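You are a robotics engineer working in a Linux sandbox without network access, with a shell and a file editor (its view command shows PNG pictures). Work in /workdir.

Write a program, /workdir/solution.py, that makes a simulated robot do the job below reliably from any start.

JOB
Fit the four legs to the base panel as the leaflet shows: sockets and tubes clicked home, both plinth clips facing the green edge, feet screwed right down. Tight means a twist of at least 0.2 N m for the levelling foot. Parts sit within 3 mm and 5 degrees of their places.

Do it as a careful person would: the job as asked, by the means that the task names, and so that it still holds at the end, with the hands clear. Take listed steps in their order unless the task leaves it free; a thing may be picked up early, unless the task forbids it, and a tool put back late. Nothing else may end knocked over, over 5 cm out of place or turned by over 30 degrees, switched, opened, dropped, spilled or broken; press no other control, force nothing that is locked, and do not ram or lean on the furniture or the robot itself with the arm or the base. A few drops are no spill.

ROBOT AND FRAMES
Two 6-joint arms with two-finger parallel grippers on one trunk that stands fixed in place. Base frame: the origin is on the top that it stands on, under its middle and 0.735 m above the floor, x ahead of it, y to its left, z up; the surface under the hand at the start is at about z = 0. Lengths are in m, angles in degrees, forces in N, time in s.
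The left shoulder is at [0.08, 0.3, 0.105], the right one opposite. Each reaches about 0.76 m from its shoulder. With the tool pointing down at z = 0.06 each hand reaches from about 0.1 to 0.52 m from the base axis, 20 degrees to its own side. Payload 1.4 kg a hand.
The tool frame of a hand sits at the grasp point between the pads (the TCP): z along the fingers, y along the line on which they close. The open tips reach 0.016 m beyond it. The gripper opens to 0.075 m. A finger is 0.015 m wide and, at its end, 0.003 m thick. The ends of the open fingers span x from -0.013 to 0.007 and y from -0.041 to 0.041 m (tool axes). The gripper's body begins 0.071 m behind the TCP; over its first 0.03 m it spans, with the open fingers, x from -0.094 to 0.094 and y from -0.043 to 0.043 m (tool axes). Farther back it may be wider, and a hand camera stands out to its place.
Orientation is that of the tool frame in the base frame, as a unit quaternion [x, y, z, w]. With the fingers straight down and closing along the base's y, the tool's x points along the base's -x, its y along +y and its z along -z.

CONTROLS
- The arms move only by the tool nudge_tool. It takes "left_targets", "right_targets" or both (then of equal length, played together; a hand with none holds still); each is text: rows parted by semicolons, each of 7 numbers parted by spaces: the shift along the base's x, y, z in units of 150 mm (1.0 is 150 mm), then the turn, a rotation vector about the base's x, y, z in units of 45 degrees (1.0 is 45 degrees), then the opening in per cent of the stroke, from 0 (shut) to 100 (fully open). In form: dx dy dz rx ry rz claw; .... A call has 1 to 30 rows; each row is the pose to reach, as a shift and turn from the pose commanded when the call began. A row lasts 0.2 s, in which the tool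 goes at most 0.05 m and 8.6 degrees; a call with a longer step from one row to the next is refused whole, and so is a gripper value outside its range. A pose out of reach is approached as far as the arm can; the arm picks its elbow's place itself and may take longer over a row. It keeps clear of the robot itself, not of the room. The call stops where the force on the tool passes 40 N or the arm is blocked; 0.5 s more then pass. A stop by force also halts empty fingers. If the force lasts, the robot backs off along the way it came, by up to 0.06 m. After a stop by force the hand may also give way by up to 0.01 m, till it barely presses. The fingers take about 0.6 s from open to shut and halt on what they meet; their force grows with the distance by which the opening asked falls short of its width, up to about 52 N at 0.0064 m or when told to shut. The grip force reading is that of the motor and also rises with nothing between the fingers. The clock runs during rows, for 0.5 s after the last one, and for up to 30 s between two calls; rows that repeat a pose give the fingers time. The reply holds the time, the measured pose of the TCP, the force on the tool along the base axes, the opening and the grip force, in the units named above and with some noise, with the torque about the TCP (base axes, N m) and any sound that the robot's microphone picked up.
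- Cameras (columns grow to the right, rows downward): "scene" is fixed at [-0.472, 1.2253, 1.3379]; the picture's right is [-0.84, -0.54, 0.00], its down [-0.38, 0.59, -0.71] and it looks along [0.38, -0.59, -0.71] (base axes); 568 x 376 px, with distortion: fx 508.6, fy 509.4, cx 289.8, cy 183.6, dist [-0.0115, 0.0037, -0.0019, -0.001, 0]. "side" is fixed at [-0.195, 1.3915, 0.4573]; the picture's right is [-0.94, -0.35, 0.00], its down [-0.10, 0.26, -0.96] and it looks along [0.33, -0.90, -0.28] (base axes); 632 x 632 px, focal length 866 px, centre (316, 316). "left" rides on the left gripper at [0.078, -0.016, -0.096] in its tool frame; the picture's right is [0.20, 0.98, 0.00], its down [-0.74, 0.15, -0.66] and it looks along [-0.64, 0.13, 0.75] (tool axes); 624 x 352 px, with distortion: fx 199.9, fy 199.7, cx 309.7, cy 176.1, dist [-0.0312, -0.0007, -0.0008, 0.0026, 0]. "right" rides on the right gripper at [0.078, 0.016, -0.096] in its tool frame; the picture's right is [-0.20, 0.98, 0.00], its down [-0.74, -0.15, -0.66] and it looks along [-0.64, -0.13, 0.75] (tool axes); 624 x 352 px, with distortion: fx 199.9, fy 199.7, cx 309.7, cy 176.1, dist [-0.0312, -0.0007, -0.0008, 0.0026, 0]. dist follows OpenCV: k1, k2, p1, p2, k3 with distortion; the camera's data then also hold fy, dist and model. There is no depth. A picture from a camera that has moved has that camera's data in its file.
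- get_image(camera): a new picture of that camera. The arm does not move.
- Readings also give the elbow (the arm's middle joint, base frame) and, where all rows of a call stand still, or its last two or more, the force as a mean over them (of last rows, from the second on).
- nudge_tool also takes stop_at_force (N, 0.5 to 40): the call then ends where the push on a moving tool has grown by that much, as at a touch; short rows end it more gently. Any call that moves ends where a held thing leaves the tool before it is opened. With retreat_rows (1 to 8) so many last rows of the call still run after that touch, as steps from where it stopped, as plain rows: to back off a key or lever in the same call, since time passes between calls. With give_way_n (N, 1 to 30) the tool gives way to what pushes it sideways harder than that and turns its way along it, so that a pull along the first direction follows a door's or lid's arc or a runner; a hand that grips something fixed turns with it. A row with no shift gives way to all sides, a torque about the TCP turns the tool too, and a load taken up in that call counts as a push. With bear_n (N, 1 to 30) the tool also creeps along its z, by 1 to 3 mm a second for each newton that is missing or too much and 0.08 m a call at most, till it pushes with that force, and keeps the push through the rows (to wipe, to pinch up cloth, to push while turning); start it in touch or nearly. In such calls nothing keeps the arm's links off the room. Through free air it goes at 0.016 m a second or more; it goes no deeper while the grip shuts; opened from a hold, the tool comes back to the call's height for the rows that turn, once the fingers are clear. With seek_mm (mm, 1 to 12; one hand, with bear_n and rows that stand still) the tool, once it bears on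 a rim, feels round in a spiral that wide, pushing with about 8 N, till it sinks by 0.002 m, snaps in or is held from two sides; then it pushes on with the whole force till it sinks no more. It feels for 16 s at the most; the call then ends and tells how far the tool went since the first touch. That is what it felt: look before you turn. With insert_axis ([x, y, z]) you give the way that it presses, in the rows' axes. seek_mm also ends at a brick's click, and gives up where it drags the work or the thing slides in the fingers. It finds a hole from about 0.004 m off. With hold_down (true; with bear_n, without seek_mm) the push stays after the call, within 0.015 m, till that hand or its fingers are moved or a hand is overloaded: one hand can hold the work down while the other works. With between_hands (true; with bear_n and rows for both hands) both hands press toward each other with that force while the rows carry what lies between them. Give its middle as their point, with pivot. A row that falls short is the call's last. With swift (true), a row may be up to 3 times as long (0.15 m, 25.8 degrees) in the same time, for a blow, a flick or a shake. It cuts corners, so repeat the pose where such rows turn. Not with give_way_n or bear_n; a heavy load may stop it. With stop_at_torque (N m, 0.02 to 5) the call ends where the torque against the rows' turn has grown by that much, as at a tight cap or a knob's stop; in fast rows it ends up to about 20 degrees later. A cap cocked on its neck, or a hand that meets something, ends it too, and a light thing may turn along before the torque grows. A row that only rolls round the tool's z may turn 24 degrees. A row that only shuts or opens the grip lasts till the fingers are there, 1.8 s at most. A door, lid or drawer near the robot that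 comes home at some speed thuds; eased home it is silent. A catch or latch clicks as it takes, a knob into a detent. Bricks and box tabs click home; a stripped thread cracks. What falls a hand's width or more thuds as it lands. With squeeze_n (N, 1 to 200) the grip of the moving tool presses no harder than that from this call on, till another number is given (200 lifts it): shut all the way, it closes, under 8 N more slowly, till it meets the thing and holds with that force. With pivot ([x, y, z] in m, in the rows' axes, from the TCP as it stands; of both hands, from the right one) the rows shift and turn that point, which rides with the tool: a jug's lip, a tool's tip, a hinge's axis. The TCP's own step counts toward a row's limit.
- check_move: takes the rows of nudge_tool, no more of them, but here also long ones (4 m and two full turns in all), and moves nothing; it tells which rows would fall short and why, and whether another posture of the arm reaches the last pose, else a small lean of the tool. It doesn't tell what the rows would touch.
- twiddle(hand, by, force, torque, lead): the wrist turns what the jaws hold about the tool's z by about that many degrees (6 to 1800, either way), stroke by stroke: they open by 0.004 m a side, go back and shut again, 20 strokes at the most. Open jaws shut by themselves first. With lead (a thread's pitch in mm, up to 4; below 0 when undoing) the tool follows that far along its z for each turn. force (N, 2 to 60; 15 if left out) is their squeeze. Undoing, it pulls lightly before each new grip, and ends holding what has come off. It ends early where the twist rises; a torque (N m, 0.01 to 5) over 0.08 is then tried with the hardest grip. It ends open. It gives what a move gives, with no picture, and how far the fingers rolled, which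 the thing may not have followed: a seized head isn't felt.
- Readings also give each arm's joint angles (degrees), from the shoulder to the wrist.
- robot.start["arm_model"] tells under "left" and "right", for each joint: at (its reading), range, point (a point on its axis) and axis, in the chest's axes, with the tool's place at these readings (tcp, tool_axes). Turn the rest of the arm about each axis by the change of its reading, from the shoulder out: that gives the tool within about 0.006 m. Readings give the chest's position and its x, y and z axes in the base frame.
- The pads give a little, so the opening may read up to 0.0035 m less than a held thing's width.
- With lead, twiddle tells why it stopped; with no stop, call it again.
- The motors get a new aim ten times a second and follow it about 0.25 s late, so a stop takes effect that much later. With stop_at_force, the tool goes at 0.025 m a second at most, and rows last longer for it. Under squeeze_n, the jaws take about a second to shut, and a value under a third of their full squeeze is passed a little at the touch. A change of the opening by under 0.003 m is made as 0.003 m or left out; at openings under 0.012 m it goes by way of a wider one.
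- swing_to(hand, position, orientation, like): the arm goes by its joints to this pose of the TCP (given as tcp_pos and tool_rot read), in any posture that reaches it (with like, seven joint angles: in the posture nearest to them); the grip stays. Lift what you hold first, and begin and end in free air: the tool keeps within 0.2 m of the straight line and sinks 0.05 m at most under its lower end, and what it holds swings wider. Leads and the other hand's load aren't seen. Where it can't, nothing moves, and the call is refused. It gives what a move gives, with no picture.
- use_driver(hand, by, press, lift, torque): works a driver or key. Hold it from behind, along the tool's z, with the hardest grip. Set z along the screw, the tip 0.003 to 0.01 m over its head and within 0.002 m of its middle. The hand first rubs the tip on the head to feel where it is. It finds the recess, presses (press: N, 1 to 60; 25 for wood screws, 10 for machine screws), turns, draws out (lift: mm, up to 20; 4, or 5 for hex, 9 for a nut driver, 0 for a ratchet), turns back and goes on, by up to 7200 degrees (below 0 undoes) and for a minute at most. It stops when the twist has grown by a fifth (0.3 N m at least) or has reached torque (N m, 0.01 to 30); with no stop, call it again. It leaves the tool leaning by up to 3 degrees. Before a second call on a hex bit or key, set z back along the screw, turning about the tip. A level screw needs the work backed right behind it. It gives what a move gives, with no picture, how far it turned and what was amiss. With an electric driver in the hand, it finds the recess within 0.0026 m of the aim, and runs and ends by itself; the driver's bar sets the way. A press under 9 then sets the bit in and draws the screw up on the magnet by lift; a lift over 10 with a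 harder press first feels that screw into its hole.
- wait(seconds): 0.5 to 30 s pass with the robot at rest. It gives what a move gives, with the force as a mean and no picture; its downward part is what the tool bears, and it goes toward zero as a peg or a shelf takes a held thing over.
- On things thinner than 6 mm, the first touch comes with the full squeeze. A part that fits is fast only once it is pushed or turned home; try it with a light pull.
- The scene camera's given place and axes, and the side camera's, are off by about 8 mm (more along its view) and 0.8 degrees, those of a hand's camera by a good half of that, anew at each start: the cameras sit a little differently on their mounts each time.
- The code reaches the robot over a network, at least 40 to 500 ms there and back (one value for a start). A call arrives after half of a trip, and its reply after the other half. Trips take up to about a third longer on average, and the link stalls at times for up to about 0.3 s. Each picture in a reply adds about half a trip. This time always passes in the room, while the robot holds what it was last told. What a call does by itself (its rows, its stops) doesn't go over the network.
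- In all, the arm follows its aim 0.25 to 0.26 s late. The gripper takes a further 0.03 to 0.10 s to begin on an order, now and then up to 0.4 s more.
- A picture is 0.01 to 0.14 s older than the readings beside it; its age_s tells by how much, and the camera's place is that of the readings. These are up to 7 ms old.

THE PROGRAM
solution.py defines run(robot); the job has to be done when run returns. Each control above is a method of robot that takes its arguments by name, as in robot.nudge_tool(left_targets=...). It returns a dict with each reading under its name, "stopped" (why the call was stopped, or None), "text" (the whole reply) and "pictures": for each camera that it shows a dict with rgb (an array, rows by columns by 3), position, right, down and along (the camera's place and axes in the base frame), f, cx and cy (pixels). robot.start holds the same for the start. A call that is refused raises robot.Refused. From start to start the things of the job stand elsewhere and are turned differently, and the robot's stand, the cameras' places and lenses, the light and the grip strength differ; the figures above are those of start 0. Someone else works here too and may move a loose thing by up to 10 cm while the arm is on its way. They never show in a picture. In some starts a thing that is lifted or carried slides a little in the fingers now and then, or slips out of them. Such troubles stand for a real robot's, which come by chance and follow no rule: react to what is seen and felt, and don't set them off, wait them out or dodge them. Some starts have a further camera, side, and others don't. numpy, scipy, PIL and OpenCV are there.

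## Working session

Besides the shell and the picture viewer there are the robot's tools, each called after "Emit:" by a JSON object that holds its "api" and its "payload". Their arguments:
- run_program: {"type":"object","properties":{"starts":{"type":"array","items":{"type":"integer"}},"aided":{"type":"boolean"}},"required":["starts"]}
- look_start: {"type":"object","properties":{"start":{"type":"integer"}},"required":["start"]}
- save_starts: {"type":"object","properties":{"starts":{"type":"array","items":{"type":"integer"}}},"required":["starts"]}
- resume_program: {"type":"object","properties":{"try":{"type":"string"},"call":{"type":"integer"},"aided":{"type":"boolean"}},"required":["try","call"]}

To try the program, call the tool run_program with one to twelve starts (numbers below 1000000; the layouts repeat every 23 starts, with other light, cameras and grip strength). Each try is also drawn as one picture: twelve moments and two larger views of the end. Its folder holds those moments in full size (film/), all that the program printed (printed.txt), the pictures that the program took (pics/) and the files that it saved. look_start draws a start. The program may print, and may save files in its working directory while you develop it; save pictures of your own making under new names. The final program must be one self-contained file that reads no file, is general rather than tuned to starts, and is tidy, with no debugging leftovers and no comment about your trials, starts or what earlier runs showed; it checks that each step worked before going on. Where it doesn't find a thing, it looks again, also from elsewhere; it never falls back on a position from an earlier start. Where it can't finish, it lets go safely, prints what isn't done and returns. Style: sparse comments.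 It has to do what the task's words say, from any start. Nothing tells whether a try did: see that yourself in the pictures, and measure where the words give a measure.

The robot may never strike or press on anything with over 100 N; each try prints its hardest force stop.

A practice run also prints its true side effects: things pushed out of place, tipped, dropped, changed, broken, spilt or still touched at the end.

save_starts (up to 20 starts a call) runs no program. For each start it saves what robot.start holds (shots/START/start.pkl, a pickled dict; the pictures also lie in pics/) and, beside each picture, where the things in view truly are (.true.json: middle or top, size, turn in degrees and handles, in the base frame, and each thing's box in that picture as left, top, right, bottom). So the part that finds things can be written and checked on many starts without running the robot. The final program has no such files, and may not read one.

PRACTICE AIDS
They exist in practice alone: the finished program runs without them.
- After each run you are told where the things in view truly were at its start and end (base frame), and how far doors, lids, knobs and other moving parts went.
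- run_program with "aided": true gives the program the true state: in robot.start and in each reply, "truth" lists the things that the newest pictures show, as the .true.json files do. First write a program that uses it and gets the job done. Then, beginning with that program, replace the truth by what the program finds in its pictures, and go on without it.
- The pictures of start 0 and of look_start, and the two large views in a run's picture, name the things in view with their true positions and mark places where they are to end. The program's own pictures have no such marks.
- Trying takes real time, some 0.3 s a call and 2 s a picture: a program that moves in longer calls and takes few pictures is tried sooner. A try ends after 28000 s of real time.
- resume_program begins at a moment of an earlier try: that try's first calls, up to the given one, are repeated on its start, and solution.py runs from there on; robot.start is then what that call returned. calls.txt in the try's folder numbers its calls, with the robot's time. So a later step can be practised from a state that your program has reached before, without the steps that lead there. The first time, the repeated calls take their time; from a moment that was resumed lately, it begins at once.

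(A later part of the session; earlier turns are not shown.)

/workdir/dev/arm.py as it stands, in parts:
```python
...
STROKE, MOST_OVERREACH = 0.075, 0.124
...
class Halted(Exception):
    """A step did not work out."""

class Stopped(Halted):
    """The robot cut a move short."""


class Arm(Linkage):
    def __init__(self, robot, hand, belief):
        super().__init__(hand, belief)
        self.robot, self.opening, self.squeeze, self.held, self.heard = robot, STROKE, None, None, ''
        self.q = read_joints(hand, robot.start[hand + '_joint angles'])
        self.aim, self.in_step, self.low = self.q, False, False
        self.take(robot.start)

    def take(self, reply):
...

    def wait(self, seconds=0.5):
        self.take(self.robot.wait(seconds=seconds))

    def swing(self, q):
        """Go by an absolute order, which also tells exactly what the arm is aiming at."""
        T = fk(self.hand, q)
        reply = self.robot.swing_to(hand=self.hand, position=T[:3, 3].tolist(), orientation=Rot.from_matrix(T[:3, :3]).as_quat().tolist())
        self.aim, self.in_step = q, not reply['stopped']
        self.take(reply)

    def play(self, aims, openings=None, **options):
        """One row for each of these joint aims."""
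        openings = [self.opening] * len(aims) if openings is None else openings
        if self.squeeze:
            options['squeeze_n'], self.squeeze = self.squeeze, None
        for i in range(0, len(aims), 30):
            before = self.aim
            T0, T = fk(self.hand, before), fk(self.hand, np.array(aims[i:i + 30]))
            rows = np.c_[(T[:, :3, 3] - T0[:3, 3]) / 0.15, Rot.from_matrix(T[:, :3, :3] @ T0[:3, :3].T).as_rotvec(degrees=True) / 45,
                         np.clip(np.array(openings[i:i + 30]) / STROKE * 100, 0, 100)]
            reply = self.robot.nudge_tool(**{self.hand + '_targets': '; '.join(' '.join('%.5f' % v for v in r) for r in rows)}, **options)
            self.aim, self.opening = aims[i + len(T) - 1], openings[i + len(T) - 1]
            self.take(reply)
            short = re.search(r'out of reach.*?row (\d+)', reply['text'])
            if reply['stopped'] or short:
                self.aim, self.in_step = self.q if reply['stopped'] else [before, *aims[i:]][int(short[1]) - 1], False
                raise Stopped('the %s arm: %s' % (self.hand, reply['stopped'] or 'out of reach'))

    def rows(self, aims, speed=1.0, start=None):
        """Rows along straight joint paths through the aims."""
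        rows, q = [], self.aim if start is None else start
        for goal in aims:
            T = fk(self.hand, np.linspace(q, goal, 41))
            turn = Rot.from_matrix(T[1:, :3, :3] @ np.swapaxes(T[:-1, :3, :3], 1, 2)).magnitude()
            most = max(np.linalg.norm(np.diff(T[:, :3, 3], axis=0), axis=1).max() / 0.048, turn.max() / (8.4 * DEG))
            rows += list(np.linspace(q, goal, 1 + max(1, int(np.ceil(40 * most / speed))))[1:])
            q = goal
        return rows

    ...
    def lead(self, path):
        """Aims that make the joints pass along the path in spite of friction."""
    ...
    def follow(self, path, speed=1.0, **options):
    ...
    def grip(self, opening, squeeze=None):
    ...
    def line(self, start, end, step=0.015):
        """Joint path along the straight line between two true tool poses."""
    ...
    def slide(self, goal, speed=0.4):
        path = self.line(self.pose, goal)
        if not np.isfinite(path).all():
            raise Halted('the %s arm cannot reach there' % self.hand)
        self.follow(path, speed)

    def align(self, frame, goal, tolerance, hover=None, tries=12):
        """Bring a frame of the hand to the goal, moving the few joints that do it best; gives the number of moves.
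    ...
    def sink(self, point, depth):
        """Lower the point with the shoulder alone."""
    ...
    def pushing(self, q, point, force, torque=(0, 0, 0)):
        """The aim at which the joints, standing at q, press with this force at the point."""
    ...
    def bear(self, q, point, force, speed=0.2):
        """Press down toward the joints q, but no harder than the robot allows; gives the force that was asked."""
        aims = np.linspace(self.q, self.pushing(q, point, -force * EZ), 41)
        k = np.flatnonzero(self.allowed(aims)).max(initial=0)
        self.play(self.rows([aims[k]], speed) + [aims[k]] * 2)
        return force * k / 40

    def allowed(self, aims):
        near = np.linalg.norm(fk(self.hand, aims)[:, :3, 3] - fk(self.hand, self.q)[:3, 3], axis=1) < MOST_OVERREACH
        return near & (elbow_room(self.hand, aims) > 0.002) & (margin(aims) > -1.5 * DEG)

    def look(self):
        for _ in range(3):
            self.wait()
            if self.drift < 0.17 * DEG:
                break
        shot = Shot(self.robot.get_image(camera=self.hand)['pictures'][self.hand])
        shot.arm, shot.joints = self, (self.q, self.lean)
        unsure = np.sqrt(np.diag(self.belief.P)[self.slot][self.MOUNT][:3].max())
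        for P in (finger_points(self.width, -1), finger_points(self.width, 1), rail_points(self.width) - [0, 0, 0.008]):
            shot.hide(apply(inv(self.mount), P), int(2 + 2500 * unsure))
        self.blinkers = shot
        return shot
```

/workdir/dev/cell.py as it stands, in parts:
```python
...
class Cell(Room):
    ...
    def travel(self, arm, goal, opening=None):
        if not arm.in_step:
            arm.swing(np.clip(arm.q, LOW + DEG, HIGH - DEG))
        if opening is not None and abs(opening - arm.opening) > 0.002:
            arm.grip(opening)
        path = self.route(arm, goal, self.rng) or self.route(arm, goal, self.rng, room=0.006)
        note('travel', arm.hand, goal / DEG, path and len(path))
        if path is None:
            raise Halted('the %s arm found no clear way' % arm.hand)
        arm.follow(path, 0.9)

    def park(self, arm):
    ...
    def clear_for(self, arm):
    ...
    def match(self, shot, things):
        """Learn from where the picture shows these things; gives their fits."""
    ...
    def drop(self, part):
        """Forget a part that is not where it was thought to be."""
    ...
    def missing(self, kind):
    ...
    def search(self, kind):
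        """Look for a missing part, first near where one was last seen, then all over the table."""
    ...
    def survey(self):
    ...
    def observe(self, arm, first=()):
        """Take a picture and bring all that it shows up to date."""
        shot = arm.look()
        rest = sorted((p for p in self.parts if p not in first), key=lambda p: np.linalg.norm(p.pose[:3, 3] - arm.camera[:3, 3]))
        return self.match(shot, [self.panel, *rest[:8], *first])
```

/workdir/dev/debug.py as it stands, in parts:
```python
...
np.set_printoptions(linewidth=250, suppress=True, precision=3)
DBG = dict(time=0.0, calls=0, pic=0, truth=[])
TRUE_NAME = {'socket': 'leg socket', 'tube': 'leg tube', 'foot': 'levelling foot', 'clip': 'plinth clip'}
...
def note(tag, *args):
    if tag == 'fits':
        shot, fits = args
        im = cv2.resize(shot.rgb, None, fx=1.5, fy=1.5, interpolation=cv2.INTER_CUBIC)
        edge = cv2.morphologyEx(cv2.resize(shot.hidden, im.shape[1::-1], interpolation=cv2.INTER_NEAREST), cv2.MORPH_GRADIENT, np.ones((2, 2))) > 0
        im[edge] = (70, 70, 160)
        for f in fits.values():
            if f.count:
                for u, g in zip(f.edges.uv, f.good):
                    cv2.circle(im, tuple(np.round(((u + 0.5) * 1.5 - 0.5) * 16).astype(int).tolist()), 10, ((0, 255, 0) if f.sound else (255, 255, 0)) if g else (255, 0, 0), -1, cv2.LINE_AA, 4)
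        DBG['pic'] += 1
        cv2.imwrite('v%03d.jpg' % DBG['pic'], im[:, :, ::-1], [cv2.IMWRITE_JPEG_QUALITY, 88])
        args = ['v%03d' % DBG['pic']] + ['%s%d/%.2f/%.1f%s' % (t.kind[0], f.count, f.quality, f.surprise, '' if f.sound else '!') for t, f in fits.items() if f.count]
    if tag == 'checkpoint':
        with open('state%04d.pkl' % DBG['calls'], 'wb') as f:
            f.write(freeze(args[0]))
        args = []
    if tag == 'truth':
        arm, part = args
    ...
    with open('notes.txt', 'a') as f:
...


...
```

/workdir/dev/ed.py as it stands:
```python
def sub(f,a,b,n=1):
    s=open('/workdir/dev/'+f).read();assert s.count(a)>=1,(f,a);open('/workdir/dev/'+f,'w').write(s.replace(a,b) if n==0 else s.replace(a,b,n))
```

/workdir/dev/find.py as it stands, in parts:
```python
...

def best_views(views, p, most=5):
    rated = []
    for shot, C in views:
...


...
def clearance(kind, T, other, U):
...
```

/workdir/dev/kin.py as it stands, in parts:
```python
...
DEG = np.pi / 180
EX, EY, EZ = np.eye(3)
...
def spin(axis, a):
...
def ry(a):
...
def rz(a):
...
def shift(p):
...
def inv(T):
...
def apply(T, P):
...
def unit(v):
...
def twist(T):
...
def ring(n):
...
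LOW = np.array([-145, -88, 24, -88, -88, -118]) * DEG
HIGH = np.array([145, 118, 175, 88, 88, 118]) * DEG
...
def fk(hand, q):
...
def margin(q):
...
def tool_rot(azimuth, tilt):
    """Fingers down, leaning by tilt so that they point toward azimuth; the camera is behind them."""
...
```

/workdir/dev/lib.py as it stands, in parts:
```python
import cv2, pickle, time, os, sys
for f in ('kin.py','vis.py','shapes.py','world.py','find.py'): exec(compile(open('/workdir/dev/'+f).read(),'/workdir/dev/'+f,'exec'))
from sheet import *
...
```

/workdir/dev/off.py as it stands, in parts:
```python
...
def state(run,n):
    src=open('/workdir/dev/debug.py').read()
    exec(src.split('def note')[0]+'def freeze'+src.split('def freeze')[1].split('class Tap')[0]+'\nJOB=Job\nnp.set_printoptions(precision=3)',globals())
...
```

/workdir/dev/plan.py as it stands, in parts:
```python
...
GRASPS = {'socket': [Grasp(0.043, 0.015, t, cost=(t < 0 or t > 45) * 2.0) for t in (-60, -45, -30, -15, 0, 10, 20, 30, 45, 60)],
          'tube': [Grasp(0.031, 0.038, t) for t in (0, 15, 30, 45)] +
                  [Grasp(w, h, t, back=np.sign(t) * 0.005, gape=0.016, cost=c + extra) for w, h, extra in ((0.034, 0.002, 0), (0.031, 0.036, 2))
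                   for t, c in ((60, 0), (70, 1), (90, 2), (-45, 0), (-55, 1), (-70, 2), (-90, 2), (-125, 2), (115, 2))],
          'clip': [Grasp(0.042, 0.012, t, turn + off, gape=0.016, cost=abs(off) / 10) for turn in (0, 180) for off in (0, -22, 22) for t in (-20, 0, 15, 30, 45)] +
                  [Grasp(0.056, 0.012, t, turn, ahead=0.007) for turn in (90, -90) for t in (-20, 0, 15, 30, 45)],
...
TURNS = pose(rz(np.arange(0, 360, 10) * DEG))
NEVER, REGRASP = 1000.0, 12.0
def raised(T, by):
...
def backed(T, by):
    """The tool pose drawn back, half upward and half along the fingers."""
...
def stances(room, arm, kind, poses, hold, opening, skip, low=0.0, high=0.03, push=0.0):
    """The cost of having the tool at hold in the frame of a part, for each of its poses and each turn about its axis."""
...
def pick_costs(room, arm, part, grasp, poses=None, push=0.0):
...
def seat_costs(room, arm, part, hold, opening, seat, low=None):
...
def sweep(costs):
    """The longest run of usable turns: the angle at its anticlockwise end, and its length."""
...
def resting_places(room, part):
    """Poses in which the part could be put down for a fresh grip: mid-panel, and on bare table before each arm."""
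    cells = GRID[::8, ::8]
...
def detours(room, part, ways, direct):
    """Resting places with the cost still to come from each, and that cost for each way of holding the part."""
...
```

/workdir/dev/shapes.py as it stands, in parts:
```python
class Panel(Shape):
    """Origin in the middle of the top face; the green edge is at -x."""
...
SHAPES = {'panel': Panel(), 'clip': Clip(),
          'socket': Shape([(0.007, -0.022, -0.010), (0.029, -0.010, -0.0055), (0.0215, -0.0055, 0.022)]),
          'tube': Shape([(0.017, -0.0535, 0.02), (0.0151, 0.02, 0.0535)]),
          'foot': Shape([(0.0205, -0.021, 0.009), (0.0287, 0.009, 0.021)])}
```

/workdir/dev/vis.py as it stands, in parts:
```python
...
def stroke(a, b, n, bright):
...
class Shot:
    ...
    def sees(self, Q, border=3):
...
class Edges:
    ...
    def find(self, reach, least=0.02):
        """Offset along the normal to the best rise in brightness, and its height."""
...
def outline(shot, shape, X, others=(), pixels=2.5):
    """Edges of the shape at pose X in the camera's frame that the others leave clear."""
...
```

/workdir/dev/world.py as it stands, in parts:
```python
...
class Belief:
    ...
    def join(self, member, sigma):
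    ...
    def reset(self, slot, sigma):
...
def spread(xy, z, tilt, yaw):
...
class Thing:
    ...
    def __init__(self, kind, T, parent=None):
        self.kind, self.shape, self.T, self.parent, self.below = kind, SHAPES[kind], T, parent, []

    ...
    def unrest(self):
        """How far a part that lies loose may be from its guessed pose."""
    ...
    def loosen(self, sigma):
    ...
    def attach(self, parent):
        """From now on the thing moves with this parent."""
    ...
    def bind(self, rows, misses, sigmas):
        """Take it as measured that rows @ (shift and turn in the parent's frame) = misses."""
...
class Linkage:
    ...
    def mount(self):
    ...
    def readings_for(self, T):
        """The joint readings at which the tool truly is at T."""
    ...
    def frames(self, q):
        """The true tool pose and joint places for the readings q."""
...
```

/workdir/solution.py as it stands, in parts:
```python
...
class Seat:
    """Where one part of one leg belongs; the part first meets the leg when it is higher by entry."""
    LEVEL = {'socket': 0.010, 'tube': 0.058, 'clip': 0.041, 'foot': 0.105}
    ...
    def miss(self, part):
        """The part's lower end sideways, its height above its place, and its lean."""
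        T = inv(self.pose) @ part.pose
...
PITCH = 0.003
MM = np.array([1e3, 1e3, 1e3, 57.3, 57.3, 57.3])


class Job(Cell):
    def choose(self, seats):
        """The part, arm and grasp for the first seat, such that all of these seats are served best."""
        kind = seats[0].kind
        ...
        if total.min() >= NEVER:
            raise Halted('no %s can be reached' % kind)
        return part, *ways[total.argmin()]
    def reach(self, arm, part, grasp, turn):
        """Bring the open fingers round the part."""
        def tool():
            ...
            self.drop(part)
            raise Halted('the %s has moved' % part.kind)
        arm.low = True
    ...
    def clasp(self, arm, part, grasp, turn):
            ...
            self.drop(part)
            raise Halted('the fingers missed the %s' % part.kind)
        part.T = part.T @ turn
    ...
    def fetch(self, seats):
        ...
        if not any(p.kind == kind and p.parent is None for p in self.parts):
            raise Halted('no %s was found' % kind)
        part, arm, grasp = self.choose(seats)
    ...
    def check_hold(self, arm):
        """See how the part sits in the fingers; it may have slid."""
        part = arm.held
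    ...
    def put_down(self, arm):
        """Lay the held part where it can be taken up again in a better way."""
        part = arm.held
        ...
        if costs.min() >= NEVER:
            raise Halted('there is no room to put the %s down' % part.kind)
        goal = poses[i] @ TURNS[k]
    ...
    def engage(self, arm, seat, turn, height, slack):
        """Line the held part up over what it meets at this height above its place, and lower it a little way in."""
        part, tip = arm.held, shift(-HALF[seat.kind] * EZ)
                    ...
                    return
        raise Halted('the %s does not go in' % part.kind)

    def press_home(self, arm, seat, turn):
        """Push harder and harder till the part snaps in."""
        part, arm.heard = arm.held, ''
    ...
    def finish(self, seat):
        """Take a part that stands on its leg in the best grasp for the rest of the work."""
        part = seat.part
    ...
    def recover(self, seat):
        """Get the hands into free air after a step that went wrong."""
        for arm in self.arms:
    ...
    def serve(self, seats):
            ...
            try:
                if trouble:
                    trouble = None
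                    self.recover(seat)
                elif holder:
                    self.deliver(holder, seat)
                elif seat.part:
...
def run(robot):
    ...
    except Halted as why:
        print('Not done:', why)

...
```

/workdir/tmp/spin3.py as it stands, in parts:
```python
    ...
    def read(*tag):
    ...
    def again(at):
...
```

```bash
cd /workdir/dev; cp job.py old/job_a.py; cat > job.py <<'E'


# The job

HALF = {'socket': 0.022, 'tube': 0.0535, 'clip': 0.009, 'foot': 0.021}
HOLES = {'socket': (2, 3, 0, 1), 'tube': (2, 3, 0, 1), 'clip': (0, 1), 'foot': (0, 1, 2, 3)}
CORNERS = 'front right', 'front left', 'back right', 'back left'
PITCH, TIGHT = 0.003, 0.27


class Seat:
    """Where one part of one leg belongs; the part first meets the leg when it is higher by entry."""
    LEVEL = {'socket': 0.010, 'tube': 0.058, 'clip': 0.041, 'foot': 0.104}
    ENTRY = {'socket': 0.012, 'tube': 0.0275, 'clip': 0.0795, 'foot': 0.0285}

    def __init__(self, panel, kind, hole):
        self.panel, self.kind, self.hole, self.below, self.part, self.done = panel, kind, hole, [], None, False
        self.T = pose(rz(np.pi), Panel.holes[hole] + self.LEVEL[kind] * EZ)
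        self.entry = self.ENTRY[kind]
        self.release = {'clip': 0.006, 'foot': 0.011}.get(kind, 0.0)
        self.push = {'socket': 1.0, 'tube': 0.2}.get(kind, 0.0)

    def __str__(self):
        return 'the %s %s' % (CORNERS[self.hole], self.kind)

    @property
    def pose(self):
        return self.panel.T @ self.T

    def miss(self, part):
        """The part's lower end sideways, its height above its place, and its lean."""
        T = inv(self.pose) @ part.pose
        return np.r_[apply(T, -HALF[self.kind] * EZ)[:2], T[2, 3], T[:2, 2]]

    def turned(self):
        T = inv(self.pose) @ self.part.pose
        return np.arctan2(T[1, 0], T[0, 0])


class Wrench:
    """A hand at a foot, with the turns that it can give it in one stroke."""

    def __init__(self, arm, seat, hold, start, length):
        self.arm, self.seat, self.hold, self.start, self.length = arm, seat, hold, start, length

    def tool(self, angles, sunk=0.0):
        height = np.maximum(self.seat.miss(self.seat.part)[2] - sunk, 0) + 0 * angles
        return raised(self.seat.pose @ pose(rz(self.start - angles)), height[..., None]) @ self.hold

    def turn(self, angle, force):
        """Turn the gripped foot clockwise, bearing on it; gives the twist at the end."""
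        arm, point = self.arm, self.seat.part.pose[:3, 3]
        angles = np.linspace(0, angle, 2 + int(angle / (8 * DEG)))[1:]
        path = arm.readings_for(self.tool(angles, PITCH * angles / (2 * np.pi)))
        plain = np.array(arm.lead(path))
        push = np.array([arm.pushing(q, point, -force * EZ) for q in path]) - path
        share = next((k for k in np.linspace(1, 0.1, 10) if arm.allowed(plain + k * push, path, 0.105).all()), 0)
        arm.play(arm.rows(plain + share * push, 0.9))
        twist_ = arm.torque[2]
        note('stroke', angle / DEG, force * share, twist(inv(self.tool(angle)) @ arm.pose) * MM, arm.force, arm.torque, arm.width)
        if force > 4:
            arm.play(arm.rows([path[-1]], 0.6))
        return twist_

    def swing_back(self, angle):
        self.arm.follow(self.arm.readings_for(self.tool(np.linspace(angle, 0, 2 + int(angle / (8 * DEG)))[1:])))


class Job(Cell):
    def __init__(self, robot):
        super().__init__(robot)
        self.seats, self.snags, self.attempt, self.rests = [], [], None, None

    def snag_cost(self, part, arm, grasp):
        """Ways that went wrong before are the less welcome."""
        return sum(3.0 * (a is arm) + 5.0 * (a is arm and g is grasp) for p, a, g in self.snags if np.linalg.norm(p - part.pose[:3, 3]) < 0.02)

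    def choose(self, seats):
        """The part, arm and grasp for the first seat, such that all of these seats are served best."""
        kind = seats[0].kind
        loose = [p for p in self.parts if p.kind == kind and p.parent is None]
        ways = [(arm, grasp) for arm in self.arms for grasp in GRASPS[kind]]
        picks = np.array([[pick_costs(self, arm, part, grasp).min() + self.snag_cost(part, arm, grasp) for arm, grasp in ways] for part in loose])
        places = np.array([[seat_costs(self, arm, loose[0], grasp.T, grasp.opening, seat).min() for arm, grasp in ways] for seat in seats])
        one_armed = (places.reshape(len(seats), 1, 2, -1).min(3) + picks.reshape(len(loose), 2, -1).min(2)).min(2)
        costs = np.minimum((places[:, None] + picks).min(2), np.minimum(one_armed + REGRASP, 4 * REGRASP))
        costs[0] += NEVER * (picks.min(1) >= NEVER)
        j = linear_sum_assignment(costs)[1][0]
        note('choose', costs)
        part, total, self.rests = loose[j], picks[j] + places[0], None
        if total.min() > REGRASP:
            *self.rests, to_go = detours(self, part, ways, places[0])
            total = picks[j] + to_go
        if total.min() >= NEVER:
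            raise Halted('no %s can be reached' % kind)
        return part, *ways[total.argmin()]

    def reach(self, arm, part, grasp, turn):
        """Bring the open fingers round the part."""
        def tool():
            return part.pose @ turn @ grasp.T

        note('reach', arm.hand, part.kind, part.pose[:3, 3], 'tilt', grasp.tilt)
        self.attempt = part.pose[:3, 3], arm, grasp
        self.clear_for(arm)
        self.travel(arm, arm.readings_for(backed(tool(), 0.055)), grasp.opening)
        tolerance = np.r_[0.0015, 0.002, 0.0012, [3 * DEG] * 3]
        if part.parent is None:
            part.loosen(part.unrest())
        if not self.observe(arm, [part])[part].sound and part.parent is None:
            self.drop(part)
            raise Halted('the %s has moved' % part.kind)
        arm.low = True
        arm.slide(backed(tool(), 0.003))
        arm.align(np.eye(4), tool(), tolerance)
        self.observe(arm, [part])
        arm.align(np.eye(4), tool(), 1.3 * tolerance)

    def clasp(self, arm, part, grasp, turn):
        arm.grip(0.0, 200)
        arm.wait()
        note('gripped', arm.width, twist(inv(part.pose @ turn @ grasp.T) @ arm.pose) * MM)
        if abs(arm.width + 0.001 - grasp.width) > 0.005:
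            if part.parent is None:
                self.drop(part)
            raise Halted('the fingers missed the %s' % part.kind)
        part.T = part.T @ turn
        part.attach(arm)
        arm.held, arm.grasp, arm.held_width = part, grasp, arm.width
        part.loosen(np.r_[0.0007, 0.006, 0.0007, 5 * DEG, 2 * DEG, 5 * DEG])
        axis = part.T[:3, 2]
        part.bind(np.array([np.r_[EY, 0, 0, 0], np.r_[0, 0, 0, np.cross(axis, EY)]]),
                  np.array([inv(grasp.T)[1, 3] - part.T[1, 3], -axis[1]]), [0.0002, 0.4 * DEG])

    def fetch(self, seats):
        kind = seats[0].kind
        if self.missing(kind):
            self.search(kind)
        if not any(p.kind == kind and p.parent is None for p in self.parts):
            raise Halted('no %s was found' % kind)
        part, arm, grasp = self.choose(seats)
        turn = TURNS[pick_costs(self, arm, part, grasp).argmin()]
        self.reach(arm, part, grasp, turn)
        self.clasp(arm, part, grasp, turn)
        arm.slide(raised(arm.pose, 0.03))
        arm.low, arm.tries = False, 0
        self.check_hold(arm)

    def check_hold(self, arm):
        """See how the part sits in the fingers; it may have slid."""
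        part = arm.held
        part.loosen(np.r_[0.0003, 0, 0.0003, 0, 0.5 * DEG, 0])
        fit = self.observe(arm, [part])[part]
        if arm.lost_hold():
            raise Halted('the %s slipped out' % part.kind)
        if not fit.sound:
            part.loosen(np.r_[0.004, 0, 0.004, 0, 10 * DEG, 0])
            fit = self.observe(arm, [part])[part]
        note('in hand', arm.width, twist(part.T @ arm.grasp.T) * MM, fit.sound)

    def withdraw(self, arm, upward=False):
        arm.slide(raised(arm.pose, 0.09) if upward else backed(arm.pose, 0.055))
        arm.low = False

    def let_go(self, arm, parent):
        part, arm.held = arm.held, None
        part.attach(parent)
        part.loosen(spread(0.001, 0.001, 1, 1))
        arm.grip(arm.grasp.opening)
        self.withdraw(arm, parent and part.kind == 'clip')

    def put_down(self, arm):
        """Lay the held part where it can be taken up again in a better way."""
        part = arm.held
        poses, rest = self.rests or (resting_places(self, part), 0)
        costs = stances(self, arm, part.kind, poses, inv(part.T), arm.grasp.opening, [part]) + np.reshape(rest, (-1, 1))
        if costs.min(initial=NEVER) >= NEVER:
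            self.rests = None
            raise Halted('there is no room to put the %s down' % part.kind)
        i, k = np.unravel_index(costs.argmin(), costs.shape)
        note('put down', costs.min(), poses[i][:3, 3], poses[i][:3, 2])
        goal = poses[i] @ TURNS[k]
        self.travel(arm, arm.readings_for(raised(goal, 0.03) @ inv(part.T)))
        self.check_hold(arm)
        arm.low = True
        arm.slide(raised(goal, 0.008) @ inv(part.T))
        arm.align(part.T, goal, np.r_[0.005, 0.005, 0.003, 2 * DEG, 2 * DEG, 6 * DEG], hover=0.006)
        arm.sink(part.pose[:3, 3], part.pose[2, 3] - goal[2, 3] + 0.001)
        self.let_go(arm, None)
        part.T = pose(goal[:3, :3], np.r_[part.T[:2, 3], goal[2, 3]])
        self.belief.reset(part.slot, part.unrest())
        self.observe(arm, [part])

    def engage(self, arm, seat, turn, height, slack):
        """Line the held part up over what it meets at this height above its place, and lower it a little way in."""
        part, tip = arm.held, shift(-HALF[seat.kind] * EZ)
        tolerance = np.r_[slack, slack, 0.003, 1.5 * DEG, 1.5 * DEG, (2 if part.kind == 'clip' else 6) * DEG]
        for _ in range(4):
            arm.slide(raised(seat.pose @ turn, height + 0.009) @ inv(part.T), 0.3)
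            for _ in range(4):
                self.check_hold(arm)
                if arm.align(part.T @ tip, raised(seat.pose @ turn, height) @ tip, tolerance, hover=0.006) == 0:
                    break
            note('hover', seat.miss(part) * MM[:5])
            arm.sink(part.pose[:3, 3], seat.miss(part)[2] - height + 0.003)
            note('sunk', seat.miss(part) * MM[:5], arm.force)
            if np.linalg.norm(seat.miss(part)[:2]) < 0.001 + 2 * slack:
                arm.bear(arm.readings_for(raised(seat.pose @ turn, height - 0.012) @ inv(part.T)), part.pose[:3, 3], 6 * (part.kind == 'socket'))
                note('tried', seat.miss(part) * MM[:5], arm.force)
                if seat.miss(part)[2] < height - 0.0045:
                    return
        raise Halted('the %s does not go in' % part.kind)

    def press_home(self, arm, seat, turn):
        """Push harder and harder till the part snaps in."""
        part = arm.held
        q = arm.readings_for(seat.pose @ turn @ inv(part.T))
        for force in (3, 12, 17, 22, 27, 32, 36):
            given = arm.bear(q, seat.pose[:3, 3], force)
            note('push', given, seat.miss(part) * MM[:5], arm.force, arm.width)
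            if 'snap' in arm.heard or given < force:
                break
        arm.bear(q, seat.pose[:3, 3], 0, 0.3)

    def thread_clip(self, arm, seat):
        """Lead the clip over the tube's shoulder and down to the socket."""
        part = arm.held
        if seat.miss(part)[2] > 0.046:
            self.engage(arm, seat, np.eye(4), 0.046, 0.0007)
        for height in (0.02, 0.005):
            arm.slide(raised(seat.pose, height) @ inv(part.T), 0.15)
            self.check_hold(arm)
            note('clip', seat.miss(part) * MM[:5], seat.turned() / DEG, arm.force)
        arm.align(part.T, raised(seat.pose, 0.003), np.r_[0.0015, 0.0015, 0.003, 2 * DEG, 2 * DEG, 1.5 * DEG], tries=4)

    def settle(self, arm, seat, turn, length=0.0):
        """Bring the held part, which is on its leg, as far as this grip can, and let go of it."""
        part = arm.held
        if part.kind == 'clip':
            self.thread_clip(arm, seat)
        elif part.kind == 'foot':
            arm.bear(arm.readings_for(raised(seat.pose @ turn, seat.release) @ inv(part.T)), part.pose[:3, 3], 1)
            self.check_hold(arm)
            if length:
                Wrench(arm, seat, inv(part.T), twist(turn)[5], length).turn(length, 2)
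        else:
            self.press_home(arm, seat, turn)
        self.leave(arm, seat)

    def deliver(self, arm, seat):
        part = arm.held
        costs = seat_costs(self, arm, part, inv(part.T), arm.grasp.opening, seat)
        note('deliver', seat.hole, costs.min())
        arm.tries += 1
        if arm.tries > 2 or costs.min() > (3 * REGRASP if self.rests is None else self.rests[1].min()):
            return self.put_down(arm)
        start, length = sweep(costs) if part.kind == 'foot' and costs.min() < 20 else (costs.argmin() * 10 * DEG, 0)
        turn = pose(rz(start))
        self.travel(arm, arm.readings_for(raised(seat.pose @ turn, seat.entry + 0.025) @ inv(part.T)))
        self.check_hold(arm)
        arm.low = True
        self.engage(arm, seat, turn, seat.entry, 0.001 if part.kind == 'clip' else 0.0006)
        seat.part, part.below = part, seat.below
        self.settle(arm, seat, turn, length)

    def leave(self, arm, seat):
        self.panel.loosen(spread(0.0004, 0, 0, 0.1))
        self.let_go(arm, self.panel)
        self.review(seat, arm)

    def review(self, seat, arm):
        """See where the part on the leg has got to."""
        part = seat.part
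        if part.kind == 'clip' and seat.miss(part)[2] < 0.012:
            part.T = raised(part.T, -seat.miss(part)[2])
        seen = self.observe(arm, [part])[part].sound
        if not seen:
            part.loosen(spread(0.001, 0.003, 2, 2))
            seen = any(fits[part].sound for _, fits in self.inspect(part, 2))
        note('left', seen, seat.miss(part) * MM[:5], seat.turned() / DEG)
        note('truth', arm, part)
        if part.kind == 'clip':
            seat.done = seen and seat.miss(part)[2] < 0.002
        elif part.kind != 'foot':
            seat.done = 'snap' in arm.heard or seen and seat.miss(part)[2] < 0.001 and part.presses > 0
            part.presses += 1
        if not seen and not seat.done:
            seat.part = None
            self.drop(part)

    def take_up(self, seat):
        """Take a part that stands on its leg in the best grasp for the rest of the work."""
        part = seat.part
        if part.kind != 'clip':
            part.T = raised(seat.T, seat.miss(part)[2])
        options = [(pick_costs(self, arm, part, grasp, push=float(seat.push > 0))[0] + self.snag_cost(part, arm, grasp), arm, grasp)
                   for arm in self.arms for grasp in GRASPS[part.kind]]
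        costs, arm, grasp = min(options, key=lambda o: o[0].min())
        if costs.min() >= NEVER:
            raise Halted('%s cannot be reached' % seat)
        turn = TURNS[costs.argmin()]
        self.reach(arm, part, grasp, turn)
        self.clasp(arm, part, grasp, turn)
        self.snags.append(self.attempt)
        self.settle(arm, seat, turn)

    def wrench_for(self, seat):
        part = seat.part
        options = [(*sweep(seat_costs(self, arm, part, grasp.T, STROKE, seat, 0.0)), arm, grasp) for arm in self.arms for grasp in GRASPS['foot']]
        start, length, arm, grasp = max(options, key=lambda o: o[1] - 0.25 * DEG * o[3].tilt - 3 * DEG * self.snag_cost(part, *o[2:]))
        note('screw', arm.hand, grasp.tilt, start / DEG, length / DEG)
        if length < 20 * DEG:
            raise Halted('there is no room to turn %s' % seat)
        part.T = pose(seat.T[:3, :3], part.T[:3, 3])
        self.reach(arm, part, grasp, pose(rz(start)))
        return Wrench(arm, seat, grasp.T, start, length)

    def wind(self, wrench, angle, force, again=True):
        """One stroke on the foot; gives the twist that it met."""
        arm, seat, part = wrench.arm, wrench.seat, wrench.seat.part
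        arm.grip(0.0, 30)
        if abs(arm.width - 0.0565) > 0.004:
            raise Halted('the fingers missed %s' % seat)
        twist_ = wrench.turn(angle, force)
        arm.grip(STROKE)
        part.T = raised(part.T, -np.clip(seat.miss(part)[2], 0, PITCH * angle / (2 * np.pi)))
        part.loosen(spread(0.0005, 0.001, 0.3, 0))
        for other in seat.below:
            other.loosen(spread(0.0002, 0, 0.2, 0))
        if again:
            wrench.swing_back(angle)
            self.observe(arm, [part])
            note('foot', seat.miss(part) * MM[:5])
            note('truth', arm, part)
            arm.align(np.eye(4), wrench.tool(0.0), np.r_[0.002, 0.002, 0.0015, 3 * DEG, 3 * DEG, 3 * DEG], tries=4)
        return twist_

    def screw(self, seat):
        """Run the foot down, then tighten it while pressing the leg on the panel so that it does not just spin."""
        wrench, heights, firm = self.wrench_for(seat), [], 0
        while firm < 2:
            heights.append(seat.miss(seat.part)[2])
            if len(heights) > 2 + 900 * DEG / wrench.length and heights[-1] > heights[-1 - int(900 * DEG / wrench.length)] - 0.0007:
                raise Halted('%s turns but does not get tight' % seat)
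            if heights[-1] > 0.0015:
                self.wind(wrench, wrench.length, 2)
            else:
                firm += self.wind(wrench, min(wrench.length, 80 * DEG), 12) > TIGHT
        self.withdraw(wrench.arm)
        seat.done = True

    def find_plate(self, seat):
        """How far the clip on this leg is turned from facing the green edge."""
        clip = seat.part
        clip.T = seat.T
        self.belief.reset(clip.slot, spread(0.0006, 0.0003, 0.5, 0))
        self.parts.remove(clip)
        try:
            shots = [shot for shot, _ in self.inspect(clip, 2)]
        finally:
            self.parts.append(clip)
        views, others = self.views(shots), [p for p in self.parts if p is not clip]
        clip.T = seat.T @ max(pose(rz(np.arange(0, 360, 1.5) * DEG)), key=lambda turn: evidence(views, clip.shape, seat.pose @ turn, others))
        clip.loosen(spread(0, 0, 0, 2))
        for shot in shots:
            self.match(shot, [clip])
        note('plate', seat.hole, seat.turned() / DEG, seat.miss(clip) * MM[:5])
        note('truth', None, clip)
        return seat.turned()

    def face_clip(self, seat):
        """Tightening spins the leg and its clip; spin them on, the tightening way, till the plate faces the green edge again."""
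        foot = next(s for s in self.seats if s.kind == 'foot' and s.hole == seat.hole)
        for _ in range(8):
            turned = self.find_plate(seat)
            if abs(turned) < 2.5 * DEG:
                return
            left = turned % (2 * np.pi)
            left += 0.5 * DEG if left < 30 * DEG else -12 * DEG
            wrench = self.wrench_for(foot)
            strokes = int(np.ceil(left / wrench.length))
            for k in range(strokes):
                self.wind(wrench, left / strokes, 2, k + 1 < strokes)
            self.withdraw(wrench.arm)
        raise Halted('%s does not face the green edge' % seat)

    def recover(self, seat):
        """Get the hands into free air after a step that went wrong."""
        for arm in self.arms:
            arm.wait()
            arm.resync()
            if arm.held and arm.held is seat.part:
                self.leave(arm, seat)
            elif arm.held and arm.lost_hold():
                self.drop(arm.held)
                arm.held = None
            if arm.low:
                arm.low = False
                if arm.held:
                    arm.slide(raised(arm.pose, 0.03))
                else:
                    arm.grip(max(arm.opening, min(arm.width + 0.016, STROKE)))
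                    self.withdraw(arm)

    def persist(self, seat, step, done, most=16):
        """Repeat a step till it is done, recovering from whatever goes wrong."""
        trouble = None
        for _ in range(most):
            try:
                self.recover(seat) if trouble else step()
                trouble = None
            except Halted as why:
                note('TROUBLE', why)
                trouble = why
                self.snags += [self.attempt] if self.attempt else []
                self.attempt = None
            if done() and not trouble:
                return
        raise Halted(trouble or 'gave up on %s' % seat)

    def advance(self, seat):
        holder = next((arm for arm in self.arms if arm.held), None)
        if holder:
            self.deliver(holder, seat)
        elif seat.part is None:
            self.fetch([s for s in self.seats if s.kind == seat.kind and not s.done])
        elif seat.kind == 'foot':
            self.screw(seat)
        else:
            self.take_up(seat)

    def check_clip(self, seat):
        def step():
            self.face_clip(seat)
            seat.done = True

        seat.done = False
        self.persist(seat, step, lambda: seat.done, 6)

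    def work(self):
        if self.panel is None:
            self.survey()
            self.seats = [Seat(self.panel, kind, hole) for kind, holes in HOLES.items() for hole in holes]
        clips = [s for s in self.seats if s.kind == 'clip']
        for seat in self.seats:
            if not seat.done:
                note('checkpoint', self)
                for arm in self.arms:
                    arm.heard = ''
                seat.below = [s.part for s in self.seats if s.hole == seat.hole and s.done]
                self.persist(seat, lambda: self.advance(seat), lambda: seat.done)
                if seat.kind == 'foot' and seat.hole < len(clips):
                    self.check_clip(clips[seat.hole])
        note('checkpoint', self)
        for seat in clips:
            self.check_clip(seat)

    def wind_up(self):
        """Leave the hands empty and clear."""
        def step():
            for arm in self.arms:
                if arm.held:
                    self.put_down(arm)
            for arm in self.arms:
                self.park(arm)

        self.rests = None
        self.persist(next((s for s in self.seats if not s.done), self.seats[-1]), step, lambda: not any(arm.held or arm.low for arm in self.arms), 6)


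def run(robot):
    job = Job(robot)
    for stage in (job.work, job.wind_up):
        try:
            stage()
        except Halted as why:
            print('Stopped:', why)
    undone = [str(seat) for seat in job.seats if not seat.done] if job.seats else ['the whole job']
    print('Not done: ' + ', '.join(undone) if undone else 'All four legs are fitted.')
E
python3 - <<'E'
from ed import sub
sub('debug.py',"DBG = dict(","MM = np.array([1e3, 1e3, 1e3, 57.3, 57.3, 57.3])\nDBG = dict(")
sub('world.py',"self.kind, self.shape, self.T, self.parent, self.below = kind, SHAPES[kind], T, parent, []","self.kind, self.shape, self.T, self.parent, self.below, self.presses = kind, SHAPES[kind], T, parent, [], 0")
sub('arm.py','''    def allowed(self, aims):
        near = np.linalg.norm(fk(self.hand, aims)[:, :3, 3] - fk(self.hand, self.q)[:3, 3], axis=1) < MOST_OVERREACH
''','''    def allowed(self, aims, q, most=MOST_OVERREACH):
        """Which aims the robot accepts while the joints are held at q."""
        near = np.linalg.norm(fk(self.hand, aims)[:, :3, 3] - fk(self.hand, q)[..., :3, 3], axis=1) < most
''')
sub('arm.py','self.allowed(aims)','self.allowed(aims, self.q)')
sub('arm.py','''        reply = self.robot.swing_to(hand=self.hand, position=T[:3, 3].tolist(), orientation=Rot.from_matrix(T[:3, :3]).as_quat().tolist())
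        self.aim, self.in_step = q, not reply['stopped']
        self.take(reply)
''','''        reply = self.order('swing_to', hand=self.hand, position=T[:3, 3].tolist(), orientation=Rot.from_matrix(T[:3, :3]).as_quat().tolist())
        self.aim, self.in_step = q, not reply['stopped']
        self.take(reply)

    def resync(self):
        if not self.in_step and not self.low:
            self.swing(np.clip(self.q, LOW + DEG, HIGH - DEG))
''')
sub('arm.py','''    def wait(self, seconds=0.5):''','''    def order(self, control, **arguments):
        try:
            return getattr(self.robot, control)(**arguments)
        except self.robot.Refused as why:
            raise Halted('the %s arm was refused: %s' % (self.hand, why))

    def lost_hold(self):
        return self.width < self.held_width - 0.012

    def wait(self, seconds=0.5):''')
sub('arm.py',"self.robot.nudge_tool(**{","self.order('nudge_tool', **{")
sub('arm.py','''        rows, q = [], self.aim if start is None else start
''','''        rows, q = [], self.aim
        if not np.isfinite(aims).all():
            raise Halted('the %s arm cannot reach there' % self.hand)
''')
sub('arm.py','def rows(self, aims, speed=1.0, start=None):','def rows(self, aims, speed=1.0):')
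sub('arm.py','''        path = self.line(self.pose, goal)
        if not np.isfinite(path).all():
            raise Halted('the %s arm cannot reach there' % self.hand)
        self.follow(path, speed)''','''        self.follow(self.line(self.pose, goal), speed)''')
sub('arm.py','''class Stopped(Halted):
    """The robot cut a move short."""


''','')
sub('arm.py',"raise Stopped(","raise Halted(")
sub('arm.py',"""        self.robot, self.opening, self.squeeze, self.held, self.heard = robot, STROKE, None, None, ''
""","""        self.robot, self.opening, self.squeeze, self.heard = robot, STROKE, None, ''
        self.held, self.grasp, self.held_width, self.tries = None, None, 0.0, 0
""")
sub('cell.py','''        if not arm.in_step:
            arm.swing(np.clip(arm.q, LOW + DEG, HIGH - DEG))
''','''        if not np.isfinite(goal).all():
            raise Halted('the %s arm cannot reach there' % arm.hand)
        arm.resync()
''')
sub('cell.py','''        return self.match(shot, [self.panel, *rest[:8], *first])
''','''        self.shot = shot
        return self.match(shot, [self.panel, *rest[:8], *first])

    def inspect(self, part, count):
        """Look at a part on the panel from the front, from as many sides; gives the pictures and their fits."""
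        seen, bearings, centre = [], [], part.pose[:3, 3]
        others = [p for p in self.parts if p is not part]
        for _ in range(count):
            views = []
            for arm in self.arms:
                azimuth, tilt, gap, lean, side = self.rng.uniform([-70, -20, 0.13, 30, -25], [70, 45, 0.2, 60, 25], (400, 5)).T
                eye = centre + gap[:, None] * (rz((azimuth + side) * DEG) @ ry(-lean * DEG))[:, :, 2]
                R = tool_rot(azimuth * DEG, tilt * DEG)
                Q = arm.readings_for(pose(R, eye - R @ arm.mount[:3, 3]))
                for q in Q[margin(Q) > 6 * DEG]:
                    C = arm.frames(q)[0] @ arm.mount
                    if arm.blinkers.sees(apply(inv(C), centre + 0.04 * ring(8)), 8).all():
                        bearing = unit((C[:3, 3] - centre)[:2])
                        cost = 0.15 * np.abs(q - arm.q).max() + 3 * np.linalg.norm(C[:3, 3] - centre) + 0.4 * bearing[0]
                        views.append((cost + sum(2 * max(bearing @ b - 0.6, 0) for b in bearings), arm, q, C, bearing))
            for _, arm, q, C, bearing in sorted(views, key=lambda v: v[0])[:60]:
                edges = outline(arm.blinkers, part.shape, inv(C) @ part.pose, [(o.shape, inv(C) @ o.pose) for o in others])
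                if len(edges.Q) > 25 and self.clearance(arm, q[None], STROKE)[0] > 0.02:
                    self.clear_for(arm)
                    self.travel(arm, q)
                    seen.append((self.observe(arm, [part] * (part in self.parts)), self.shot)[::-1])
                    bearings.append(bearing)
                    break
        return seen
''')
sub('find.py','''def best_views(''','''def evidence(views, shape, T, others):
    """How much the views speak for the shape being at T: edges that show count for it, missing ones against it."""
    total = 0.0
    for shot, C in views:
        edges = outline(shot, shape, inv(C) @ T, [(o.shape, inv(C) @ o.pose) for o in others])
        if len(edges.Q):
            off, rise = edges.find(2.0)
            total += (np.minimum(rise / 0.06, 1) * np.exp(-0.5 * off ** 2) - 0.45).sum()
    return total


def best_views(''')
E
cat /tmp/p_socket.txt /tmp/p_clip.txt
```

```text
cat: /tmp/p_clip.txt: No such file or directory
```

```bash
cd /workdir/dev; python3 - <<'E'
from ed import sub
sub('cell.py',"        self.shot = shot\n","")
sub('cell.py',"seen.append((self.observe(arm, [part] * (part in self.parts)), self.shot)[::-1])","fits = self.observe(arm, [part] if part in self.parts else [])\n                    seen.append((arm.shot, fits))")
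s=open('cell.py').read().replace('arm.blinkers','arm.shot');open('cell.py','w').write(s)
sub('arm.py',"self.blinkers = shot","self.shot = shot")
sub('arm.py',"self.held, self.grasp, self.held_width, self.tries = None, None, 0.0, 0","self.held, self.grasp, self.held_width, self.tries, self.shot = None, None, 0.0, 0, None")
sub('job.py',"if not s.done), self.seats[-1]), step","if not s.done), None), step")
sub('job.py',"""                self.recover(seat) if trouble else step()
""","""                if trouble:
                    self.recover(seat)
                else:
                    step()
""")
E
cat > ../tmp/compat.py <<'E'
_work=Job.work
def work(self):
    self.snags,self.attempt=[],None
    for a in self.arms: a.shot=a.blinkers;a.tries=0
    for p in self.parts: p.presses=0
    self.seats=[s for s in self.seats if s.done]+[Seat(self.panel,k,h) for k in ('clip','foot') for h in HOLES[k]]
    _work(self)
Job.work=work
E
python3 build.py ../tmp/compat.py ../runs/013_start7/state0449.pkl; cat /tmp/p_socket.txt /tmp/p_clip.txt
```

```text
2017 lines
0  | l10 0+0 | l-45 5+7 | r10 0+0 | l10 0+0 4s
1  | l20 0+0 | l10 0+0 | r10 0+0 | l-15 6+3 4s
2  | l30 0+1 | l10 0+0 | r30 0+1 | l10 0+0 4s
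3  | r20 1+0 | l10 0+0 | l10 0+0 | l0 0+1 4s
4  | r30 0+2 | l10 0+0 | r10 1+0 | l0 0+1 3s
5  | l10 0+0 | l10 0+0 | r10 0+0 | l10 0+0 4s
6  | l10 0+0 | l10 0+0 | l-15 8+3 | l10 0+0 3s
7  | r20 0+0 | l10 0+0 | r10 0+0 | l10 0+0 4s
8  | l10 0+0 | l10 0+0 | r10 0+0 XXXX [array([0.125, 0.391])] 6s
9  | r20 0+0 | l10 0+0 | r10 1+0 | l10 0+0 4s
10  | l10 0+0 | l10 0+0 | r10 0+0 XXXX [array([0.136, 0.39 ])] 5s
11  | l30 0+1 | l10 0+0 | r10 0+0 | l-15 5+3 3s
12  | l10 0+0 | l10 0+0 | r10 0+0 | l10 0+0 3s
13  | r20 0+0 | l10 0+0 | r10 0+0 | l0 0+1 4s
14  | r10 0+0 | l20 0+0 | r10 0+0 | l10 0+0 4s
15  | l10 0+0 | l10 0+0 | r10 0+0 | l10 0+0 3s
16  | l20 0+0 | l10 0+0 | l0 0+1 | l10 0+0 4s
17  | r20 0+0 | l10 0+0 | r10 0+0 | l0 3+1 4s
18  | r20 0+0 | l10 1+0 | l10 0+0 3s
19  | l10 0+0 | l10 0+0 | r10 0+0 | l10 0+0 3s
20  | l10 0+0 | l10 0+0 | r10 0+0 | l0 5+1 3s
21  | l10 0+0 | l10 0+0 | r10 0+0 | l10 0+0 4s
22  | r30 1+1 | l10 0+0 | r-30 13+5 | l0 0+1 5s
2501053
```

Emit:
{"api": "resume_program", "payload": {"try": "013_start7", "call": 449, "aided": true}}

```text
start 7: the program ran to its end; ended at 2336 s after 926 calls; force stops 0; side effects: none; picture: runs/020_start7/film.png
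truly, at the start (base frame, m): plinth clip middle [0.444, 0.449, 0.009], turned -167.0 degrees; plinth clip middle [0.533, -0.313, 0.009], turned 99.0 degrees; leg socket middle [0.24, 0.253, 0.028], turned -83.0 degrees; leg tube middle [0.213, 0.376, 0.054], turned -62.0 degrees; levelling foot middle [0.415, 0.251, 0.021], turned -91.0 degrees; leg socket middle [0.183, -0.137, 0.022], turned -102.0 degrees; leg tube middle [0.284, -0.341, 0.017], turned 143.0 degrees; levelling foot middle [0.512, -0.155, 0.021], turned -135.0 degrees; leg socket middle [0.331, 0.264, 0.028], turned -83.0 degrees; leg tube middle [0.331, 0.461, 0.017], turned 150.0 degrees; levelling foot middle [0.131, 0.391, 0.021], turned 49.0 degrees; leg socket middle [0.334, -0.145, 0.028], turned -84.0 degrees; leg tube middle [0.26, -0.244, 0.017], turned -15.0 degrees; levelling foot middle [0.422, -0.207, 0.021], turned -84.0 degrees; socket block middle [0.285, 0.258, 0.009], turned -83.0 degrees; socket block middle [0.289, -0.149, 0.009], turned -84.0 degrees
truly, at the end (base frame, m): plinth clip middle [0.274, 0.157, 0.059], turned -171.0 degrees; plinth clip middle [0.268, -0.021, 0.059], turned -75.0 degrees; leg socket middle [0.275, 0.15, 0.028], turned -180.0 degrees; leg tube middle [0.275, 0.15, 0.077], turned 144.0 degrees; levelling foot middle [0.275, 0.15, 0.122], turned -177.0 degrees; leg socket middle [0.454, -0.021, 0.028], turned 156.0 degrees; leg tube middle [0.274, -0.02, 0.077], turned -48.0 degrees; levelling foot middle [0.454, -0.02, 0.122], turned -89.0 degrees; leg socket middle [0.455, 0.149, 0.028], turned 156.0 degrees; leg tube middle [0.455, 0.149, 0.077], turned 90.0 degrees; levelling foot middle [0.455, 0.149, 0.122], turned 34.0 degrees;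 leg socket middle [0.274, -0.02, 0.028], turned -50.0 degrees; leg tube middle [0.454, -0.02, 0.077], turned -134.0 degrees; levelling foot middle [0.274, -0.019, 0.122], turned 25.0 degrees; long green tile middle [0.14, 0.654, 0.009], turned 0.0 degrees; grid yoke middle [0.235, -0.475, 0.022], turned -90.0 degrees
All four legs are fitted.
```

```bash
cd /workdir/runs; grep -E "TROUBLE|plate|crash|left|put down|screw|checkpoint|said" 020_start7/notes.txt | grep -v -E "travel|reach" | cut -c1-150; grep -A1 plate 020_start7/notes.txt | grep truth; cat /tmp/p_clip.txt
```

```text
680 #449 checkpoint 
711 #469 put down 12.55 [0.39 -0.33 0.009] [0.0 0.0 1.0]
817 #553 left True [-1.0 0.7 -2.0 0.5 0.7] 1.86
817 #553 checkpoint 
829 #558 TROUBLE the clip has moved
906 #615 left True [-0.4 -0.4 -0.7 1.5 0.4] 0.9176
906 #615 checkpoint 
968 #656 left True [-0.4 0.6 10.1 -0.4 0.3] -178.8
968 #656 screw right 30 290 120
1254 #795 plate 0 3.611e-19 [0.0 -0.0 0.0 -0.0 -0.0]
1254 #795 checkpoint 
1316 #835 left True [0.2 0.2 9.8 0.4 -0.2] 90.52
1316 #835 screw left 20 210 130
1559 #953 plate 1 -5.484e-19 [-0.0 -0.0 -0.0 0.0 0.0]
1559 #953 checkpoint 
1614 #990 left True [-1.2 0.7 10.3 -0.0 0.4] 172.1
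1614 #990 screw right 40 260 90
1913 #1150 checkpoint 
1972 #1191 left True [0.5 -1.0 9.2 -0.9 -0.1] -79.65
1972 #1191 screw left 40 220 120
2253 #1332 checkpoint 
2258 #1335 plate 0 -29.09 [-0.645 0.686 -0.253 0.578 -0.161]
2258 #1335 screw left 40 190 130
2328 #1374 plate 0 4.838e-18 [-0.0 0.0 -0.0 0.0 -0.0]
2328 #1374 plate 1 4.838e-18 [-0.0 0.0 0.0 0.0 -0.0]
1254 #795 truth [0.279 -0.022 0.059] ([0.269, -0.017, 0.059], -119.0, 0)
1559 #953 truth [0.279 0.148 0.059] ([0.274, 0.157, 0.059], -171.0, 0)
2258 #1335 truth [0.279 -0.023 0.059] ([0.269, -0.017, 0.059], -119.0, 0)
2328 #1374 truth [0.279 -0.022 0.059] ([0.268, -0.021, 0.059], -75.0, 0)
2328 #1374 truth [0.279 0.148 0.059] ([0.274, 0.157, 0.059], -171.0, 0)
0  | r45 0+0 | l15 3+0 0s
1  | r45 0+0 | l15 1+0 0s
2  | r30 2+1 | l30 0+0 0s
3  | r30 0+0 | l30 0+0 0s
4  | r30 3+0 XXXX [array([0.601, 0.433])] 1s
5  | r45 0+R12 | l15 3+0 2s
6  | r15 0+R12 | l45 0+1 2s
7  | r30 0+0 | l15 0+0 0s
8  | r30 0+0 | l15 1+0 0s
9  | r30 0+0 | l-20 4+1 0s
10  | r15 0+R12 | l15 0+0 2s
11  | r15 0+R12 | l30 0+0 2s
12  | r30 0+R12 | l45 2+0 2s
13  | l30 0+0 | r30 1+0 0s
14  | l45 0+1 XXXX [array([ 0.606, -0.29 ])] 2s
15  | r30 0+R12 | l15 3+0 2s
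16  | r45 1+0 | l15 0+0 0s
17  | r30 0+0 | l15 0+1 0s
18  | r30 0+0 | l15 1+0 0s
19  | r30 0+0 | l15 0+0 0s
20  | r15 0+R12 | l30 0+R12 3s
21  | r45 1+R12 | l15 0+0 2s
22  | l30 0+0 | r30 0+R12 2s
2504919
```

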